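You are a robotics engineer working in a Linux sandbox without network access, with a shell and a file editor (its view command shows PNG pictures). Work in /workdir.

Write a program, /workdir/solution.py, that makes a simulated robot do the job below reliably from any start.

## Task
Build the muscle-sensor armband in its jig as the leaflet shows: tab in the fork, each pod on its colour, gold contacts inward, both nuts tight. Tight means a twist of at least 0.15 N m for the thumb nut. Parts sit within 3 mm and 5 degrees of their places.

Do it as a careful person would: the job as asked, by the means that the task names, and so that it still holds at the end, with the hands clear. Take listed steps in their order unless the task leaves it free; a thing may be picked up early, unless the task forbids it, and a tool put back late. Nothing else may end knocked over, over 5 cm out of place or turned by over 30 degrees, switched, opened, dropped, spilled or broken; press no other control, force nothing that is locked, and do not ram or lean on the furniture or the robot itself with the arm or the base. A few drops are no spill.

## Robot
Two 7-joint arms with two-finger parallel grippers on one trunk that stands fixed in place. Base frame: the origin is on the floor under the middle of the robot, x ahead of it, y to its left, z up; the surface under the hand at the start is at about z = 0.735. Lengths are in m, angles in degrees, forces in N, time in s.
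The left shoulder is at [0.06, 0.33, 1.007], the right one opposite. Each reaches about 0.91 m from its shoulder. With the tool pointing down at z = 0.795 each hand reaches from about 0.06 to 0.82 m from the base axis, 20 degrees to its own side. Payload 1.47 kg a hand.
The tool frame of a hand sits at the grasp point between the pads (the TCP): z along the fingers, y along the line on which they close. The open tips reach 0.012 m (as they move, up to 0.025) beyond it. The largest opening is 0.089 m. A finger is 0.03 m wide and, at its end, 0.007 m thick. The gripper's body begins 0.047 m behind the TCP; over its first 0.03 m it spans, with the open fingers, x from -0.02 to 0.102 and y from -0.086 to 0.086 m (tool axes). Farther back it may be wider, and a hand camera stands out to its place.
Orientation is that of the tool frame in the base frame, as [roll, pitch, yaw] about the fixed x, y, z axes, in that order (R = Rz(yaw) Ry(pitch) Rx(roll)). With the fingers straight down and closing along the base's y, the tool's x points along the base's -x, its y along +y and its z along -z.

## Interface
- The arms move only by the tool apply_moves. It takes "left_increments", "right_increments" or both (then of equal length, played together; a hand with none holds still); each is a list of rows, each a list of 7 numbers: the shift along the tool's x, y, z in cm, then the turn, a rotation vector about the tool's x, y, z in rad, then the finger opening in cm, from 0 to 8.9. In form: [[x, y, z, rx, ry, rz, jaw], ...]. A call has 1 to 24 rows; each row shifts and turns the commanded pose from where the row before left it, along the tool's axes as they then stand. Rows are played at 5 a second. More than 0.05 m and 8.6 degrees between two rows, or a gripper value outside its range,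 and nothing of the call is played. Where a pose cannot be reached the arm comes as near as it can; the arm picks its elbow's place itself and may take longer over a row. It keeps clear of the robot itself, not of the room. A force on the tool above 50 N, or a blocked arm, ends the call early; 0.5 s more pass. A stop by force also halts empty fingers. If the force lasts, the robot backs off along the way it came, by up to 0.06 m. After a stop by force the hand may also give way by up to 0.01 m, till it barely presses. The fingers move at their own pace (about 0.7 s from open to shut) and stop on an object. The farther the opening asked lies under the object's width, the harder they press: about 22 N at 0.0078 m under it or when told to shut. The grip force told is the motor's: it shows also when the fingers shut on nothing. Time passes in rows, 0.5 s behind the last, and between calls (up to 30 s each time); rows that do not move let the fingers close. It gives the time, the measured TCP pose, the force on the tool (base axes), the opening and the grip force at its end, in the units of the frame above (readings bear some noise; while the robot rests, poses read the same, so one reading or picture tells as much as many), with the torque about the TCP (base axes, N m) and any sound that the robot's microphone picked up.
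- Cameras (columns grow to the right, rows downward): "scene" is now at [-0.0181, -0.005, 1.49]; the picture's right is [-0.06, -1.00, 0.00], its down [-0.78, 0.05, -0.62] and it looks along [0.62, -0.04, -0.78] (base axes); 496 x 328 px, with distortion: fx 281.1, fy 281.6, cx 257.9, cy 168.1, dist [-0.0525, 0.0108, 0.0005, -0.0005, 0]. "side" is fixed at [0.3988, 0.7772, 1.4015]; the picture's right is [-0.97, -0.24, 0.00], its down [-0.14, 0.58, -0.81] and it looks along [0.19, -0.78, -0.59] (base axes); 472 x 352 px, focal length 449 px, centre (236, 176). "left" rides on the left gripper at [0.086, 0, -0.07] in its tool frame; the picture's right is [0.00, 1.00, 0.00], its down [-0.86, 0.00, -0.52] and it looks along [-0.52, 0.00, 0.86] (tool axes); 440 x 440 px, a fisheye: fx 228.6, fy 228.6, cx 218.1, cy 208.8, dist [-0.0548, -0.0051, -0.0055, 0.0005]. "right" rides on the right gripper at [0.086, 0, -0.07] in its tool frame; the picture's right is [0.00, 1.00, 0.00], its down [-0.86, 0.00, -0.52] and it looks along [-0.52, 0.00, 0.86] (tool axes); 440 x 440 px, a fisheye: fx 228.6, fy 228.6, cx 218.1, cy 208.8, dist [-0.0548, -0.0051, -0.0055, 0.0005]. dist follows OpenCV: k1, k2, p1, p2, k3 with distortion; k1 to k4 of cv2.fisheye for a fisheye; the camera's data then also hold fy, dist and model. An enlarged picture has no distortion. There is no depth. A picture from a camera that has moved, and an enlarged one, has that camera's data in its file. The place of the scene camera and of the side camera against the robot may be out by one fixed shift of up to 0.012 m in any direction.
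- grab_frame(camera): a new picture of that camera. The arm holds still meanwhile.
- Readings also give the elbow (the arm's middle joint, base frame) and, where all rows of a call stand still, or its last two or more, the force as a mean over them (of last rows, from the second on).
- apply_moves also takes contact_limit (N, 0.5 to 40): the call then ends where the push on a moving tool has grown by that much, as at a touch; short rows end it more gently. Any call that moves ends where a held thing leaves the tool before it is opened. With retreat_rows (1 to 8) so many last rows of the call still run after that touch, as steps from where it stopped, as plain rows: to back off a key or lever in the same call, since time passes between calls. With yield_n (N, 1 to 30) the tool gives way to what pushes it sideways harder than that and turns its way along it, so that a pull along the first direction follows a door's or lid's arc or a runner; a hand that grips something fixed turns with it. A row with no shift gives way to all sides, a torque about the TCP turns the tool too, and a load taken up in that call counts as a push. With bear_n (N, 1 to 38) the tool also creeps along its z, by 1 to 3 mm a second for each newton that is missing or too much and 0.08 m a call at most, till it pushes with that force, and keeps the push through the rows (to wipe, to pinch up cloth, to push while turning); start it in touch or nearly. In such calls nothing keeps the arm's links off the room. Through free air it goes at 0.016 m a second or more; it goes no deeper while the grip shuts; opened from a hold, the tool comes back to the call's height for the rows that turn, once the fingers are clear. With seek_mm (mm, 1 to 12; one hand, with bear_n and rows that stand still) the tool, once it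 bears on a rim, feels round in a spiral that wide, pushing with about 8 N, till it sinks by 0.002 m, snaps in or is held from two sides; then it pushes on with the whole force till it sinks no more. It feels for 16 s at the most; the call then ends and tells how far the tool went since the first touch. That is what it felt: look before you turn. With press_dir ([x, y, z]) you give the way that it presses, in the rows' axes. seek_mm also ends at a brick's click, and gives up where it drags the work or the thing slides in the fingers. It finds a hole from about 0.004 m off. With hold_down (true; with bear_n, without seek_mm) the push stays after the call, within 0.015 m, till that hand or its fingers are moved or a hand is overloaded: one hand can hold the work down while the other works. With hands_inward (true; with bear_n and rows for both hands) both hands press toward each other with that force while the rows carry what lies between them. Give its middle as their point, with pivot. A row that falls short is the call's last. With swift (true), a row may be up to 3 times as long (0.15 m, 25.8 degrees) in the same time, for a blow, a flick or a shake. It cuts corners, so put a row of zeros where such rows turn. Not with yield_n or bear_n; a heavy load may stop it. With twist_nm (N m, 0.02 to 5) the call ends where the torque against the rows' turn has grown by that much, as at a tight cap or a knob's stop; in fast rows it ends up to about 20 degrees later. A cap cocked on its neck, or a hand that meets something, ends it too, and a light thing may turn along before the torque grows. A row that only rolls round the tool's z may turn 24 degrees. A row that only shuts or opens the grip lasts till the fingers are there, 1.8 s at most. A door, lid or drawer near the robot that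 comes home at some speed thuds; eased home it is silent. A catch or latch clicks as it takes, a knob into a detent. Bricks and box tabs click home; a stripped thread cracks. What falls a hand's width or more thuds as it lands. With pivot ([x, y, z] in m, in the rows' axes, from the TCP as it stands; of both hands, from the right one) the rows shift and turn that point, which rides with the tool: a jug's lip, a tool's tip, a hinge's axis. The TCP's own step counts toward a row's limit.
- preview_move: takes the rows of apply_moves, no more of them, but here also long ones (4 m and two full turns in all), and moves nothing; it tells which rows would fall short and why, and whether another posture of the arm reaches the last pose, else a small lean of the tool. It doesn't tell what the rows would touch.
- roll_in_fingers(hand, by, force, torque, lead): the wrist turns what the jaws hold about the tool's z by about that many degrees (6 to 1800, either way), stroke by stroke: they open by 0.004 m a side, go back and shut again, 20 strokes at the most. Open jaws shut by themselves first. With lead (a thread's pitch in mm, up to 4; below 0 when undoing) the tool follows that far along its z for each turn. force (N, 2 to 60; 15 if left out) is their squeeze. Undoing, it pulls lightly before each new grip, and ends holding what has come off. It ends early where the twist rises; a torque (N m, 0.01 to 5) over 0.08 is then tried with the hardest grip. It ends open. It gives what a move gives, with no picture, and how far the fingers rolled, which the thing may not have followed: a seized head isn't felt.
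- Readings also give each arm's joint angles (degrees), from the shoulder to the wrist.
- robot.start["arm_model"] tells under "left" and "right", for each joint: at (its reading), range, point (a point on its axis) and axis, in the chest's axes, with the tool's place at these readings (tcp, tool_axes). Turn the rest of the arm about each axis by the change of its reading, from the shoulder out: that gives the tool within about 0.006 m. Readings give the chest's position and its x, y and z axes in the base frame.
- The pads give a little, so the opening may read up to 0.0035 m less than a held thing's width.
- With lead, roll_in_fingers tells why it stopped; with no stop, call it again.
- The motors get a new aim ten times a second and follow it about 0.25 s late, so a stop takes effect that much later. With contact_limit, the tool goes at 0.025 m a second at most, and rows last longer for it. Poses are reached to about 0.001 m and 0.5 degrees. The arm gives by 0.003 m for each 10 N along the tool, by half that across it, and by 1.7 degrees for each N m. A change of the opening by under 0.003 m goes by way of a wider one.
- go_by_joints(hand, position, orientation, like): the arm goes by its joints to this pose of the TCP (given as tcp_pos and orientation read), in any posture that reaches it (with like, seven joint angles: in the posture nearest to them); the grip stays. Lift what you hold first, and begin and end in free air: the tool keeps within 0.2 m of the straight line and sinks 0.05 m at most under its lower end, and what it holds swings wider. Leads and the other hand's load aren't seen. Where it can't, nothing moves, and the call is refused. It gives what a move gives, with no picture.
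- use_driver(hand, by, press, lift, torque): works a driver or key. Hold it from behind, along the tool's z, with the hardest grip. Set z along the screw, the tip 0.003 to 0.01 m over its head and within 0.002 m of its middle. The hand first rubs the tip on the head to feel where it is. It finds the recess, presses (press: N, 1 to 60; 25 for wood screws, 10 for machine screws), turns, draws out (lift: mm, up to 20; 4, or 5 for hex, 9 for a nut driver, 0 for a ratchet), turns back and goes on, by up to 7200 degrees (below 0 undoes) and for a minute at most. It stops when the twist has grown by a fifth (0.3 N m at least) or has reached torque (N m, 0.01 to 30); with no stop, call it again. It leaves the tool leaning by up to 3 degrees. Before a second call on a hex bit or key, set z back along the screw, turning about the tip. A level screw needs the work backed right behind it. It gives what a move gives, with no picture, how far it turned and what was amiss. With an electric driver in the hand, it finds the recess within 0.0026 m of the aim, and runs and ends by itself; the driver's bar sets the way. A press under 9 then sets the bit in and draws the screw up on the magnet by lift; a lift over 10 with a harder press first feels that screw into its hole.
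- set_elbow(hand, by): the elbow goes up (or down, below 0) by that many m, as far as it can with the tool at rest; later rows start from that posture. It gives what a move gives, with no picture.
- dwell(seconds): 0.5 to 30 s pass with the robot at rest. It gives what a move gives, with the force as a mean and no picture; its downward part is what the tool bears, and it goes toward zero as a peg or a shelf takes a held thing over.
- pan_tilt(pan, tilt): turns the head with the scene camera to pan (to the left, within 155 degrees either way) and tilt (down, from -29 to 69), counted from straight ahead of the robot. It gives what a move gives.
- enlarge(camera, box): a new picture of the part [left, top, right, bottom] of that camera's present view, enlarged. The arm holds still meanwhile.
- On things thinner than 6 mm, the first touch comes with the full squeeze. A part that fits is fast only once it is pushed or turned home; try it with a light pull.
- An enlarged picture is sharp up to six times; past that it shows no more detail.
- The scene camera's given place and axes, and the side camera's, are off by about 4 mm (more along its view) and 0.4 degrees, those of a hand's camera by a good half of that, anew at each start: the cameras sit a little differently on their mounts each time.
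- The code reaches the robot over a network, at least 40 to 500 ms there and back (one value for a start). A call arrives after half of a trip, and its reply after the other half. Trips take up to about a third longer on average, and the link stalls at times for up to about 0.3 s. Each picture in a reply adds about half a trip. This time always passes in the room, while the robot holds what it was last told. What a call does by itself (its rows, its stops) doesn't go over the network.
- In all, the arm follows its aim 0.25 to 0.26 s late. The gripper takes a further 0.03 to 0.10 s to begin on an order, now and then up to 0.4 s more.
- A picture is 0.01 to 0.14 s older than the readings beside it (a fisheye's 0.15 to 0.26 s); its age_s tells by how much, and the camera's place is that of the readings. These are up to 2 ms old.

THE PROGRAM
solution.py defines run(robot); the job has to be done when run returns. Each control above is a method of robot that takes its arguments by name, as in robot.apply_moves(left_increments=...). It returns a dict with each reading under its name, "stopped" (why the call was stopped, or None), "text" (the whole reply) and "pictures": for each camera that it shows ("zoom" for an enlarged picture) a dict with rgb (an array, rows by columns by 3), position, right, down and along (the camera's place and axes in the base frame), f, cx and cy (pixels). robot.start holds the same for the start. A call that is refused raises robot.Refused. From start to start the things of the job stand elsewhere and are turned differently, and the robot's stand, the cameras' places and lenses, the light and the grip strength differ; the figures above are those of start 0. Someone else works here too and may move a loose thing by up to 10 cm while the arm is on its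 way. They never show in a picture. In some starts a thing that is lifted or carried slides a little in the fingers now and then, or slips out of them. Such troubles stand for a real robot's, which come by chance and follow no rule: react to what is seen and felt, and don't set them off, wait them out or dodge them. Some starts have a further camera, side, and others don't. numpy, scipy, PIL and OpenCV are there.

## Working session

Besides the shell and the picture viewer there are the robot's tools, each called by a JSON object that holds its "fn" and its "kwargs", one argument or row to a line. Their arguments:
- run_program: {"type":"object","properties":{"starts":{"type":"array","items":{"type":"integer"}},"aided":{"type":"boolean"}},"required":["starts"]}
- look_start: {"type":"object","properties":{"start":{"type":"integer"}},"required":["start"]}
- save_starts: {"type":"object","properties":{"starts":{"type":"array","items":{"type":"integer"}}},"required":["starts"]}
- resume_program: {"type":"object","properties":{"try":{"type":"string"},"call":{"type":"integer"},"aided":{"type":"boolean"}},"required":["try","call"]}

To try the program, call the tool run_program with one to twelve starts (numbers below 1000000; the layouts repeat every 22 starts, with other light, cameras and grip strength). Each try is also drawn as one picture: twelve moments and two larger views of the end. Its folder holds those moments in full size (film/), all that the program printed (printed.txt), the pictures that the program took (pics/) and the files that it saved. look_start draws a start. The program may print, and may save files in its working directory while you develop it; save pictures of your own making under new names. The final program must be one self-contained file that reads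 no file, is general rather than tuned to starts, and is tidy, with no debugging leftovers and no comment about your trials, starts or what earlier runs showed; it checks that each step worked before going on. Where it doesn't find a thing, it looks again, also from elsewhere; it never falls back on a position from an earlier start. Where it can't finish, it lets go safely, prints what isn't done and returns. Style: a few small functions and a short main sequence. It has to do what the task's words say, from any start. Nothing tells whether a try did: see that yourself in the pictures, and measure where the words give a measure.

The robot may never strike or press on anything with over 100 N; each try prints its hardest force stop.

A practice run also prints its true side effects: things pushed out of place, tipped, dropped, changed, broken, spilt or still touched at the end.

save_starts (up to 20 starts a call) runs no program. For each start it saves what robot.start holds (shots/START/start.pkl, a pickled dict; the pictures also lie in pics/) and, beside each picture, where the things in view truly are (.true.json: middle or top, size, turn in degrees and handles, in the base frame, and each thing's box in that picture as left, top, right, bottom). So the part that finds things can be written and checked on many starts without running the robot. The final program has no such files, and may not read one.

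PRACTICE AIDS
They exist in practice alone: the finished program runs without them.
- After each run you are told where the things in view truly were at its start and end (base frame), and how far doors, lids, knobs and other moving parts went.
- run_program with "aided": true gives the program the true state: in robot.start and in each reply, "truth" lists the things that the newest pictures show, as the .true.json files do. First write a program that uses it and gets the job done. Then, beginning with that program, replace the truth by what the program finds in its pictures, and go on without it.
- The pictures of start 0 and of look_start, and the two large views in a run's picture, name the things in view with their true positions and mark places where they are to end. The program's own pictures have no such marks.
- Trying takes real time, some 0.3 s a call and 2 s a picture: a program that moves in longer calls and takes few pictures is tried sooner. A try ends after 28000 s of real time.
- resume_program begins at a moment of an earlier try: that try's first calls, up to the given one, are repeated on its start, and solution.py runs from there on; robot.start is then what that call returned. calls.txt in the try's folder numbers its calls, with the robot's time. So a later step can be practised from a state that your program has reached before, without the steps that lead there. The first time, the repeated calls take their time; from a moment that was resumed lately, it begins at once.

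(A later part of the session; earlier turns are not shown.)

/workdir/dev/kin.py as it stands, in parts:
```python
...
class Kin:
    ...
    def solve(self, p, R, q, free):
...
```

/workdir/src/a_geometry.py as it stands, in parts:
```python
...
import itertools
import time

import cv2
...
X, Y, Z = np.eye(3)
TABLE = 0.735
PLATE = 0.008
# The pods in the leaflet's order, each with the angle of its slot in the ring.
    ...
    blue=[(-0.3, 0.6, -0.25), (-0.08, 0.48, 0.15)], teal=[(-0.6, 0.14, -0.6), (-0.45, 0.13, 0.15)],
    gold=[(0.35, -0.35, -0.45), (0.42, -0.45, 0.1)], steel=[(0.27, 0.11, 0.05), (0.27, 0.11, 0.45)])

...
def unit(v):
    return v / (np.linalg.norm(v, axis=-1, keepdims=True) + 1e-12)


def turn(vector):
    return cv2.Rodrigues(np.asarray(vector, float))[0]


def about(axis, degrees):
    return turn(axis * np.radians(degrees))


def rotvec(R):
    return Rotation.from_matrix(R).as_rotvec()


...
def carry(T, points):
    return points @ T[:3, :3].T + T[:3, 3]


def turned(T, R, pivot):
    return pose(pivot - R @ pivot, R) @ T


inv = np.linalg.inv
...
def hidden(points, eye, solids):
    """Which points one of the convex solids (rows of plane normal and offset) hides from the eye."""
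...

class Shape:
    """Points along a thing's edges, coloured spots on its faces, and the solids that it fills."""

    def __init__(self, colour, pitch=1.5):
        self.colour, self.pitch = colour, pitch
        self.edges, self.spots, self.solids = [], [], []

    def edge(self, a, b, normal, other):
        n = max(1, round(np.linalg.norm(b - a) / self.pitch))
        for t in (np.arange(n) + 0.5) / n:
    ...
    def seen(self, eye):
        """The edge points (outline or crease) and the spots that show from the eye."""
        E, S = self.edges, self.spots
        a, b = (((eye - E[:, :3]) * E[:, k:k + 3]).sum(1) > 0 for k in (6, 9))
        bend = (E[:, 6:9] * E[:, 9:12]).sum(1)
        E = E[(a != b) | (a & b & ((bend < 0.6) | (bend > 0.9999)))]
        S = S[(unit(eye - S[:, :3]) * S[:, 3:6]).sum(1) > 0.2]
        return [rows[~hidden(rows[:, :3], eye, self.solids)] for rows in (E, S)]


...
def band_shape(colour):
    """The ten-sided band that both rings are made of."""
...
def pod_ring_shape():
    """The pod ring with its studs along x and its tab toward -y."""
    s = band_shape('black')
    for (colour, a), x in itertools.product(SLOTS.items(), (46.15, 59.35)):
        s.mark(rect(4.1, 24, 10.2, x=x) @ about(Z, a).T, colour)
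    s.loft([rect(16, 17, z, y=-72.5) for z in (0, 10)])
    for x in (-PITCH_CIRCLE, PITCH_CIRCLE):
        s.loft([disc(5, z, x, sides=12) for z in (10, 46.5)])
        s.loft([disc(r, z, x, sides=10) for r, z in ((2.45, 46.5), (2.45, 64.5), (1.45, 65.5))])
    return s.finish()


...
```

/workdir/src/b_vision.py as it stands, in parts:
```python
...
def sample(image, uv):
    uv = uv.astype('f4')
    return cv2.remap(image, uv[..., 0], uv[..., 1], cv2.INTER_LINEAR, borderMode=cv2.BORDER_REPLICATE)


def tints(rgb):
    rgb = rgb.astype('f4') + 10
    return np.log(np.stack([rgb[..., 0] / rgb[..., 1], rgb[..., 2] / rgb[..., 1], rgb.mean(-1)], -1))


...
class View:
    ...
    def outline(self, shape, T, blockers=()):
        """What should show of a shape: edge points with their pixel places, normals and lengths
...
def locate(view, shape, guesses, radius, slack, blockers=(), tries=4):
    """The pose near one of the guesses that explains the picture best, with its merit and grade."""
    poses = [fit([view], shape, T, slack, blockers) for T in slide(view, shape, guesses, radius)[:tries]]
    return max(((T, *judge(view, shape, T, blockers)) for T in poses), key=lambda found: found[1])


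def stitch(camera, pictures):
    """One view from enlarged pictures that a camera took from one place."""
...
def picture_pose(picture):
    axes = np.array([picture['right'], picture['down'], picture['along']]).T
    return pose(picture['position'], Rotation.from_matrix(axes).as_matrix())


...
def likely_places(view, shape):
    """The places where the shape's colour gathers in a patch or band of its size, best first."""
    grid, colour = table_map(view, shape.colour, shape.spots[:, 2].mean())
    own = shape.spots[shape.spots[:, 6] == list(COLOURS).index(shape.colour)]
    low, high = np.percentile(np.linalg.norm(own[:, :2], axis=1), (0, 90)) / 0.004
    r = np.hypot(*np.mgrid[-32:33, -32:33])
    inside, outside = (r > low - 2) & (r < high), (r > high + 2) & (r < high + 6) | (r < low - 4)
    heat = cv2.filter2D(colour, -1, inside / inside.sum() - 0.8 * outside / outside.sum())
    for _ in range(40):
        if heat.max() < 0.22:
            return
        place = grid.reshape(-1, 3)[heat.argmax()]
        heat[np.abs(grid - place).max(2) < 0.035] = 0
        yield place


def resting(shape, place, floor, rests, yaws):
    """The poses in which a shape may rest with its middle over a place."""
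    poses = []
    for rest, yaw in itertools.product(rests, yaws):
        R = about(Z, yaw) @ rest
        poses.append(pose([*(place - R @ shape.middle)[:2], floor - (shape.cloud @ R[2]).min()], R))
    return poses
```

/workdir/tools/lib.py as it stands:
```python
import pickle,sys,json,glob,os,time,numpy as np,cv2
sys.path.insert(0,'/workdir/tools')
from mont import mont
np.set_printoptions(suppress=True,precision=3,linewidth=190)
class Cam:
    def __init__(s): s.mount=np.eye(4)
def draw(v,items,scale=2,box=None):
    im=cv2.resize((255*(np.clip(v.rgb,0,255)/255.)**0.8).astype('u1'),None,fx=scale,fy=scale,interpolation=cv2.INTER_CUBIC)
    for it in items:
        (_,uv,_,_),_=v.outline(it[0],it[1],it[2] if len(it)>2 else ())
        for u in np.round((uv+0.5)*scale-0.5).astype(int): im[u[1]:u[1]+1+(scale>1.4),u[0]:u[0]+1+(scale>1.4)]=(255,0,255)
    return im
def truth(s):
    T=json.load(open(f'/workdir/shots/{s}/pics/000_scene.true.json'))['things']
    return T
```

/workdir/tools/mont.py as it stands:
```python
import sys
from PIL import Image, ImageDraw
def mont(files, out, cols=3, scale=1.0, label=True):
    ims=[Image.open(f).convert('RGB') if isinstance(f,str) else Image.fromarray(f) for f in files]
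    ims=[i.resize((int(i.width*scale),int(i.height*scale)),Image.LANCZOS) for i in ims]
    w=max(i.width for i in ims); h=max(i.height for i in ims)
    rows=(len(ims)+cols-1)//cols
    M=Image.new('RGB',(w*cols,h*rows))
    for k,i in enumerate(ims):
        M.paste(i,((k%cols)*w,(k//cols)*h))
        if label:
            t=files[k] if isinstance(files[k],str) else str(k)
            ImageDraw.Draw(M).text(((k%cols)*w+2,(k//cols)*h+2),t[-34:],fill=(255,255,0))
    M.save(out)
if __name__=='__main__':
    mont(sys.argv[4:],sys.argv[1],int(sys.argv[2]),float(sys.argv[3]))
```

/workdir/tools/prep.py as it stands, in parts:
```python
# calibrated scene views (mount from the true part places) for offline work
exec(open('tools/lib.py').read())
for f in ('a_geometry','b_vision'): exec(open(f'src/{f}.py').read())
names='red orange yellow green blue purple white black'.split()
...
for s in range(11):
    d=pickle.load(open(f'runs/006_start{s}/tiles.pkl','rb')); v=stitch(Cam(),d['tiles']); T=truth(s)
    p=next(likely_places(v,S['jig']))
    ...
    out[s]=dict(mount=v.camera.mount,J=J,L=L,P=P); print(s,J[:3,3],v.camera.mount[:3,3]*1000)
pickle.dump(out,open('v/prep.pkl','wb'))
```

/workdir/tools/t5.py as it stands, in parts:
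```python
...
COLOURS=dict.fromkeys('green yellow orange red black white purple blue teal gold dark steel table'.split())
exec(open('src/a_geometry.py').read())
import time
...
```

View /workdir/v/a.png

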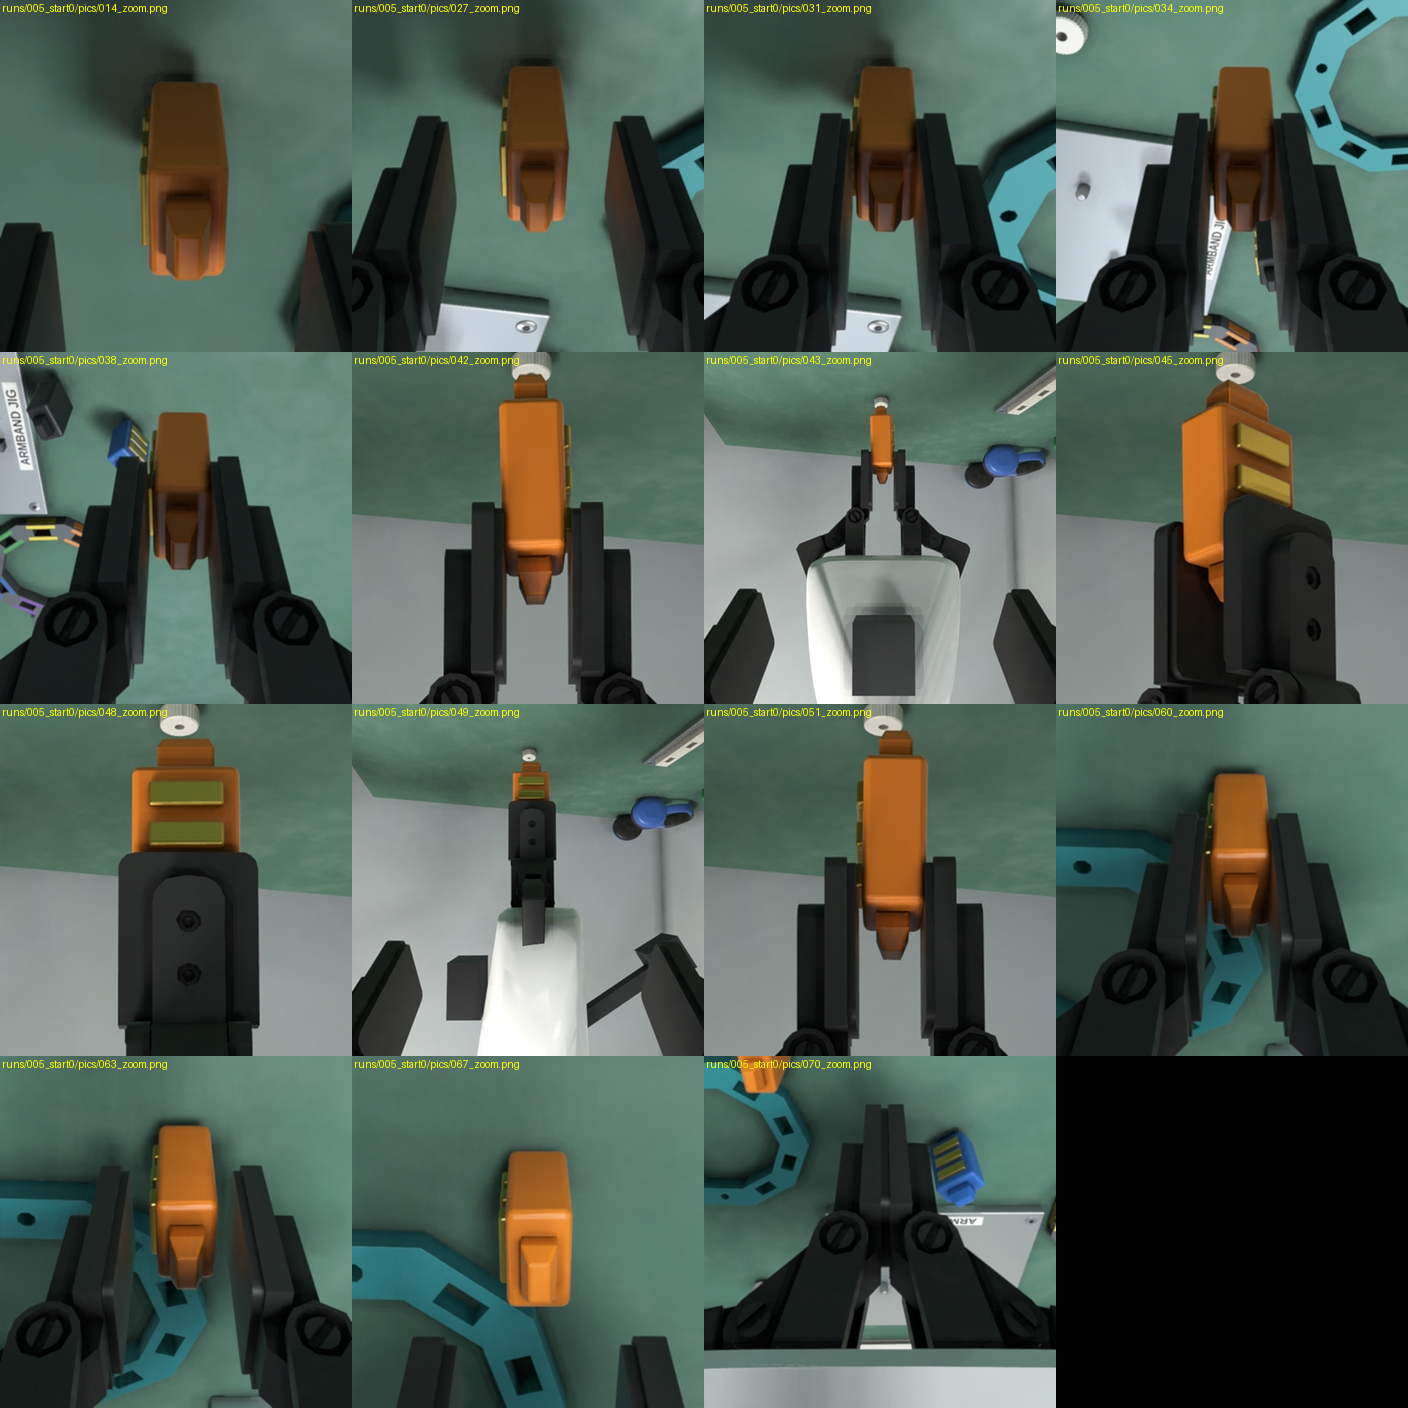

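```bash
cd /workdir; python3 - <<'E'
import pickle,numpy as np
for s in range(11):
    st=pickle.load(open(f'shots/{s}/start.pkl','rb'))
    print(s,{k:(p.get('model'),p['f'],p['rgb'].shape[:2]) for k,p in st['pictures'].items()},st['chest position'],st['left_tcp_pos'],st['right_tcp_pos'])
E
cat > tools/t10.py <<'E'
exec(open('tools/lib.py').read())
for f in ('a_geometry','b_vision'): exec(open(f'src/{f}.py').read())
R=pickle.load(open('v/prep.pkl','rb')); sh=pod_ring_shape()
for s in (0,2,3,4,5,6,7,8,9,10):
    d=pickle.load(open(f'runs/006_start{s}/tiles.pkl','rb')); v=stitch(Cam(),d['tiles']); v.camera.mount=R[s]['mount']
    t=[t for t in truth(s) if t['name']=='pod ring'][0]
    T,m,g=locate(v,sh,resting(sh,np.array(t['centre']),TABLE,[np.eye(3)],range(0,360,6)),0.022,(0.02,1e-4,0.01,10))
    (_,uv,n,l),(st,col,area)=v.outline(sh,T)
    ti=tints(sample(v.rgb,st[None]))[0]-v.table
    k=col==list(COLOURS).index('black')
    print(s,round(g,2),k.sum(),np.percentile(ti[k],(15,50,85),axis=0).T.round(2).tolist())
E
OMP_NUM_THREADS=1 python3 tools/t10.py
```

```text
0 {'scene': ('radial', 281.1, (328, 496)), 'right': ('fisheye', 228.6, (440, 440)), 'left': ('fisheye', 228.6, (440, 440)), 'side': (None, 449.0, (352, 472))} [-0.0001, 0.0001, 1.0071] [0.4397, 0.1443, 1.0033] [0.577, -0.2466, 0.9863]
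1 {'scene': ('radial', 241.6, (328, 496)), 'right': ('fisheye', 228.6, (440, 440)), 'left': ('fisheye', 228.6, (440, 440)), 'side': (None, 404.2, (352, 472))} [-0.0, 0.0, 1.007] [0.4632, 0.2873, 1.0261] [0.4394, -0.1458, 1.0631]
2 {'scene': ('radial', 221.7, (328, 496)), 'right': ('fisheye', 228.6, (440, 440)), 'left': ('fisheye', 228.6, (440, 440)), 'side': (None, 453.3, (352, 472))} [-0.0, -0.0001, 1.007] [0.2828, 0.6629, 1.0585] [0.3904, -0.0322, 1.0553]
3 {'scene': ('radial', 279.8, (328, 496)), 'right': ('fisheye', 228.6, (440, 440)), 'left': ('fisheye', 228.6, (440, 440)), 'side': (None, 405.3, (352, 472))} [-0.0001, 0.0001, 1.0071] [0.4069, 0.2206, 1.0668] [0.5955, -0.2809, 0.9959]
4 {'scene': ('radial', 226.4, (328, 496)), 'right': ('fisheye', 228.6, (440, 440)), 'left': ('fisheye', 228.6, (440, 440)), 'side': (None, 445.3, (352, 472))} [-0.0, 0.0002, 1.007] [0.4536, 0.0914, 0.9804] [0.4757, -0.3112, 0.9955]
5 {'scene': ('radial', 211.4, (328, 496)), 'right': ('fisheye', 228.6, (440, 440)), 'left': ('fisheye', 228.6, (440, 440)), 'side': (None, 351.7, (352, 472))} [0.0001, -0.0001, 1.0069] [0.3869, 0.2543, 1.0859] [0.4395, -0.1453, 1.0019]
6 {'scene': ('radial', 210.1, (328, 496)), 'right': ('fisheye', 228.6, (440, 440)), 'left': ('fisheye', 228.6, (440, 440)), 'side': (None, 483.6, (352, 472))} [0.0, -0.0001, 1.0071] [0.4441, 0.1298, 1.0262] [0.4229, -0.1883, 1.0114]
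7 {'scene': ('radial', 251.3, (328, 496)), 'right': ('fisheye', 228.6, (440, 440)), 'left': ('fisheye', 228.6, (440, 440)), 'side': (None, 332.7, (352, 472))} [-0.0, 0.0001, 1.0069] [0.426, 0.181, 1.0704] [0.4241, -0.1856, 1.0478]
8 {'scene': ('radial', 221.2, (328, 496)), 'right': ('fisheye', 228.6, (440, 440)), 'left': ('fisheye', 228.6, (440, 440)), 'side': (None, 428.6, (352, 472))} [0.0, -0.0, 1.0069] [0.5792, 0.3231, 0.9894] [0.3676, -0.1349, 1.0857]
9 {'scene': ('radial', 240.5, (328, 496)), 'right': ('fisheye', 228.6, (440, 440)), 'left': ('fisheye', 228.6, (440, 440)), 'side': (None, 478.9, (352, 472))} [0.0002, 0.0002, 1.007] [0.478, 0.1161, 1.0017] [0.4282, -0.1762, 1.0687]
10 {'scene': ('radial', 251.6, (328, 496)), 'right': ('fisheye', 228.6, (440, 440)), 'left': ('fisheye', 228.6, (440, 440)), 'side': (None, 483.6, (352, 472))} [0.0, 0.0001, 1.0069] [0.4033, 0.2271, 1.086] [0.3756, -0.1107, 1.0787]
0 0.78 88 [[0.15, 0.23, 0.25], [0.1, 0.14, 0.16], [-0.72, -0.58, 0.04]]
2 0.77 95 [[0.15, 0.24, 0.27], [0.04, 0.12, 0.15], [-1.06, -0.5, 0.07]]
3 0.79 88 [[0.17, 0.24, 0.26], [0.1, 0.14, 0.15], [-0.89, -0.5, 0.07]]
4 0.81 84 [[0.17, 0.24, 0.27], [0.09, 0.13, 0.15], [-0.93, -0.58, 0.03]]
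5 0.8 86 [[0.19, 0.24, 0.26], [0.09, 0.13, 0.16], [-0.96, -0.54, 0.07]]
6 0.8 92 [[0.16, 0.21, 0.25], [0.1, 0.13, 0.16], [-0.96, -0.53, 0.07]]
7 0.77 88 [[0.18, 0.24, 0.26], [0.1, 0.13, 0.16], [-0.99, -0.55, 0.06]]
8 0.79 88 [[0.16, 0.24, 0.26], [0.09, 0.14, 0.15], [-0.85, -0.52, 0.06]]
9 0.79 84 [[0.15, 0.24, 0.26], [0.09, 0.12, 0.15], [-0.92, -0.53, 0.06]]
10 0.78 87 [[0.17, 0.24, 0.26], [0.07, 0.11, 0.15], [-0.85, -0.55, 0.06]]
```

```bash
cd /workdir; cp -r src /tmp/src_bak; python3 - <<'E'
import re
p='src/a_geometry.py'; s=open(p).read()
s=s.replace("""steel=[(0.27, 0.11, 0.05), (0.27, 0.11, 0.45)])""","""steel=[(0.27, 0.11, 0.05), (0.27, 0.11, 0.45)],
    slate=[(0.22, 0.12, -0.6), (0.26, 0.14, 0.07)])""")
s=s.replace("s = band_shape('black')","s = band_shape('slate')")
s=s.replace('''        """The edge points (outline or crease) and the spots that show from the eye."""''','''        """The edge points and the spots that show from the eye; edges inside the outline count less."""''')
s=s.replace('''        S = S[(unit(eye - S[:, :3])''','''        E[hidden(E[:, :3], self.middle + 9 * (self.middle - eye), self.solids), 3:6] *= 0.45
        S = S[(unit(eye - S[:, :3])''')
open(p,'w').write(s)
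p='src/b_vision.py'; s=open(p).read()
s=s.replace("heat[np.abs(grid - place).max(2) < 0.035] = 0","heat[np.abs(grid - place).max(2) < max(0.022, shape.radius / 2)] = 0")
open(p,'w').write(s)
E
cat > src/c_robot.py <<'E'


# ---------------------------------------------------------------- the robot

class Trouble(Exception):
    """A step did not work out."""


class Link:
    """Calls the robot's controls and keeps its newest readings."""

    def __init__(self, robot):
        self.robot, self.now = robot, dict(robot.start)

    def __call__(self, control, **arguments):
        try:
            reply = getattr(self.robot, control)(**arguments)
        except self.robot.Refused as refusal:
            raise Trouble(f'{control} was refused: {refusal}')
        self.now.update(reply)
        return reply


class Camera:
    def __init__(self, link, name):
        self.link, self.name, self.mount = link, name, np.eye(4)
        self.lens = link.robot.start['pictures'][name]

    def look(self, told, points, tiles=(1, 1)):
        """An enlarged view of the points, from the pose that the camera is told to have."""
        lens, tiles = self.lens, np.array(tiles)
        K = np.array([[lens['f'], 0, lens['cx']], [0, lens['fy'], lens['cy']], [0, 0, 1]])
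        model, size = cv2.fisheye if lens['model'] == 'fisheye' else cv2, np.array(lens['rgb'].shape[1::-1])
        ahead = np.maximum(carry(inv(told @ self.mount), points), [-9, -9, 0.02])
        uv = model.projectPoints(ahead[:, None], np.zeros(3), np.zeros(3), K, lens['dist'])[0][:, 0]
        low, high = np.clip([uv.min(0), uv.max(0)], 0.05 * size, 0.95 * size)
        pitch = (high - low) / (tiles + 0.15)
        half = size * np.clip((1.15 * pitch / size).max(), 1 / 6, 0.9) / 2
        middles = [np.clip(low + (np.add(k, 0.575)) * pitch, half, size - 1 - half) for k in np.ndindex(*tiles)]
        boxes = [np.r_[m - half, m + half].round().astype(int).tolist() for m in middles]
        return stitch(self, [self.link('enlarge', camera=self.name, box=b)['pictures']['zoom'] for b in boxes])


def hand_boxes(gap):
    """The gripper as boxes in the tool frame, each with its x, y and z range: fingers first, camera last."""
    g, boxes = gap * 500, []
    for a, b, *z in ((0, 7, 13, 25), (0, 14, -15, 13), (-4, 18, -25, -15), (-4, 33, -35, -25), (-4, 55, -47, -35)):
        boxes += [(-15.5, 15.5, g + a, g + b, *z), (-15.5, 15.5, -g - b, -g - a, *z)]
    boxes += [(-22, 32, -65, 65, -78, -47), (-60, 60, -65, 65, -300, -78), (32, 102, -25, 25, -110, -52)]
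    return np.reshape(boxes, (-1, 3, 2)) / 1000


def clearance(boxes, T, cloud):
    """How far boxes at the pose T stay from a cloud of points, up to 2 cm; below 0 they overlap."""
    points = carry(inv(T), cloud)
    points = points[((points > boxes[..., 0].min(0) - 0.02) & (points < boxes[..., 1].max(0) + 0.02)).all(1)]
    return (np.abs(points[:, None] - boxes.mean(2)) - np.diff(boxes)[..., 0] / 2).max(2).min(initial=0.02)


def lowest(boxes, T):
    return T[2, 3] + (boxes * T[2, :3, None]).min(2).sum(1).min()


def raised(T, height):
    return pose(height * Z) @ T


def distance(A, B):
    """How far apart two poses are, in mm and in degrees."""
    return 1000 * np.linalg.norm(A[:3, 3] - B[:3, 3]), np.degrees(np.linalg.norm(rotvec(A[:3, :3] @ B[:3, :3].T)))


class Arm:
    def __init__(self, link, name):
        self.link, self.name, self.side = link, name, 1 if name == 'left' else -1
        model, chest = link.now['arm_model'][name], pose(link.now['chest position'], np.array(link.now['chest axes']).T)
        self.at, self.limits = np.radians(model['at']), np.radians(model['range'])
        self.points, self.axes = carry(chest, np.array(model['point'])), unit(np.array(model['axis']) @ chest[:3, :3].T)
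        self.tool, self.shoulder = chest @ pose(model['tcp'], np.array(model['tool_axes']).T), self.points[0]
        self.camera, self.jaw = Camera(link, name), 0.089
        self.eye = inv(self.pose) @ picture_pose(self.camera.lens)
        self.home = pose([0.27, 0.06 + 0.39 * self.side, 1.02], about(Z, 40 * self.side) @ DOWN)

    def read(self, reading):
        return self.link.now[f'{self.name}_{reading}']

    @property
    def pose(self):
        return pose(self.read('tcp_pos'), Rotation.from_euler('xyz', self.read('orientation'), degrees=True).as_matrix())

    def look(self, points, tiles=(1, 1)):
        return self.camera.look(self.pose @ self.eye, points, tiles)

    def solids(self):
        """The fingers and the gripper's body, which may hide things from a camera."""
        normals = np.r_[-np.eye(3), np.eye(3)]
        boxes = hand_boxes(self.read('finger_gap'))[:-2]
        return placed([np.c_[normals, np.r_[-box[:, 0], box[:, 1]]] for box in boxes], self.pose)

    def forward(self, q):
        """The tool's pose at these joint angles, and how each joint moves it."""
        T, points, axes = np.eye(4), [], []
        for axis, point, change in zip(self.axes, self.points, q - self.at):
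            points.append(carry(T, point))
            axes.append(T[:3, :3] @ axis)
            T = T @ turned(np.eye(4), turn(axis * change), point)
        T = T @ self.tool
        return T, np.c_[np.cross(axes, T[:3, 3] - np.array(points)), 0.3 * np.array(axes)].T

    def spare(self, T):
        """How much farther the arm could stretch at this pose of the tool."""
        wrist = carry(inv(T), self.shoulder) + 0.247 * Z
        return 0.646 - np.hypot(np.hypot(*wrist[:2]) - 0.076, wrist[2])

    def within_reach(self, T):
        while self.spare(T) < 0 and np.linalg.norm((T[:3, 3] - self.shoulder)[:2]) > 0.3:
            T = pose(unit(self.shoulder - T[:3, 3]) * [0.002, 0.002, 0]) @ T
        return T

    def posture(self, T):
        """Joint angles for a pose, with the elbow up and no joint near its end, or None."""
        out = T[:3, 3] - 0.2 * T[:3, 2] - self.shoulder
        q, free = np.r_[-self.side * np.arctan2(out[1], out[0]), np.radians([25, 0, 95, 0, 60, 0])], [0, 1, 3, 4, 5, 6]
        R = self.forward(q)[0][:3, :3].T @ T[:3, :3]
        q[6] = -self.side * np.arctan2(R[1, 0] - R[0, 1], R[0, 0] + R[1, 1])
        for _ in range(40):
            now, J = self.forward(q)
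            J, miss = J[:, free], np.r_[(T - now)[:3, 3], 0.3 * rotvec(T[:3, :3] @ now[:3, :3].T)]
            if np.linalg.norm(miss) < 5e-4:
                q = (q + np.pi) % (2 * np.pi) - np.pi
                return q if np.all(np.abs(q - self.limits.mean(1)) < np.diff(self.limits)[:, 0] / 2 - 0.1) else None
            step = J.T @ np.linalg.solve(J @ J.T + (1e-6 + 0.02 * miss @ miss) * np.eye(6), miss)
            q[free] += step * min(1, 0.5 / np.abs(step).max())
        return None

    def move(self, *path, step=0.045, **options):
        """Moves the tool straight from pose to pose. Tells whether nothing stopped it."""
        rows, last = [], self.pose
        for T in path:
            shift, spin = (inv(last) @ T)[:3, 3], rotvec(last[:3, :3].T @ T[:3, :3])
            n = int(max(np.linalg.norm(shift) / step, np.linalg.norm(spin) / 0.14)) + 1
            rows += [np.r_[turn(-spin * k / n) @ shift * 100 / n, spin / n, self.jaw * 100].tolist() for k in range(n)]
            last = T
        return not any(self.link('apply_moves', **{f'{self.name}_increments': rows[k:k + 24]}, **options)['stopped']
                       for k in range(0, len(rows), 24))

    def set_jaw(self, opening):
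        self.jaw = float(np.clip(opening, 0, 0.089))
        self.move(self.pose)

    def jump(self, T):
        """Goes to a pose by the joints, which also sets the elbow upright again."""
        q = self.posture(T)
        if q is None:
            raise Trouble(f'the {self.name} arm has no posture for its next pose')
        self.link('go_by_joints', hand=self.name, position=T[:3, 3].tolist(), like=np.degrees(q).tolist(),
                  orientation=Rotation.from_matrix(T[:3, :3]).as_euler('xyz', degrees=True).tolist())

    def travel(self, T, cloud, load=()):
        """Goes through the air to a pose, on a bow that keeps hand and load clear of the cloud."""
        start, q0, q1 = self.pose, np.radians(self.read('joint angles')), self.posture(T)
        if q1 is None:
            raise Trouble(f'the {self.name} arm has no posture for its next pose')
        boxes = np.array([*hand_boxes(max(self.jaw, self.read('finger_gap'))), *load])
        count = int(max(distance(start, T)[0] / 35, np.abs(q1 - q0).max() / 0.11)) + 1
        room = min(0.015, clearance(boxes, start, cloud), clearance(boxes, T, cloud)) - 0.002
        for bow in (0, 0.02, 0.05, 0.1, 0.15):
            path = [self.within_reach(pose(start[:3, 3] + t * (T - start)[:3, 3] + bow * np.sin(np.pi * t) * (Z / 2 - X),
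                                           self.forward(q0 + t * (q1 - q0))[0][:3, :3])) for t in np.arange(1, count) / count]
            if all(clearance(boxes, P, cloud) > room for P in path):
                break
        if not self.move(*path, T):
            raise Trouble(f'the {self.name} arm was stopped on its way')
        if max(distance(self.pose, T)) > 4:
            self.jump(T)
E
python3 - <<'E'
p='/workdir/src/a_geometry.py'; s=open(p).read()
s=s.replace("TABLE = 0.735\n","DOWN = np.diag([-1.0, 1, -1])\nTABLE = 0.735\n")
s=s.replace('''class Shape:
''','''def placed(solids, T):
    return [np.c_[s[:, :3] @ T[:3, :3].T, s[:, 3] + s[:, :3] @ T[:3, :3].T @ T[:3, 3]] for s in solids]


class Shape:
''')
s=s.replace("import time\n","")
open(p,'w').write(s)
E
```

```text
(no output)
```

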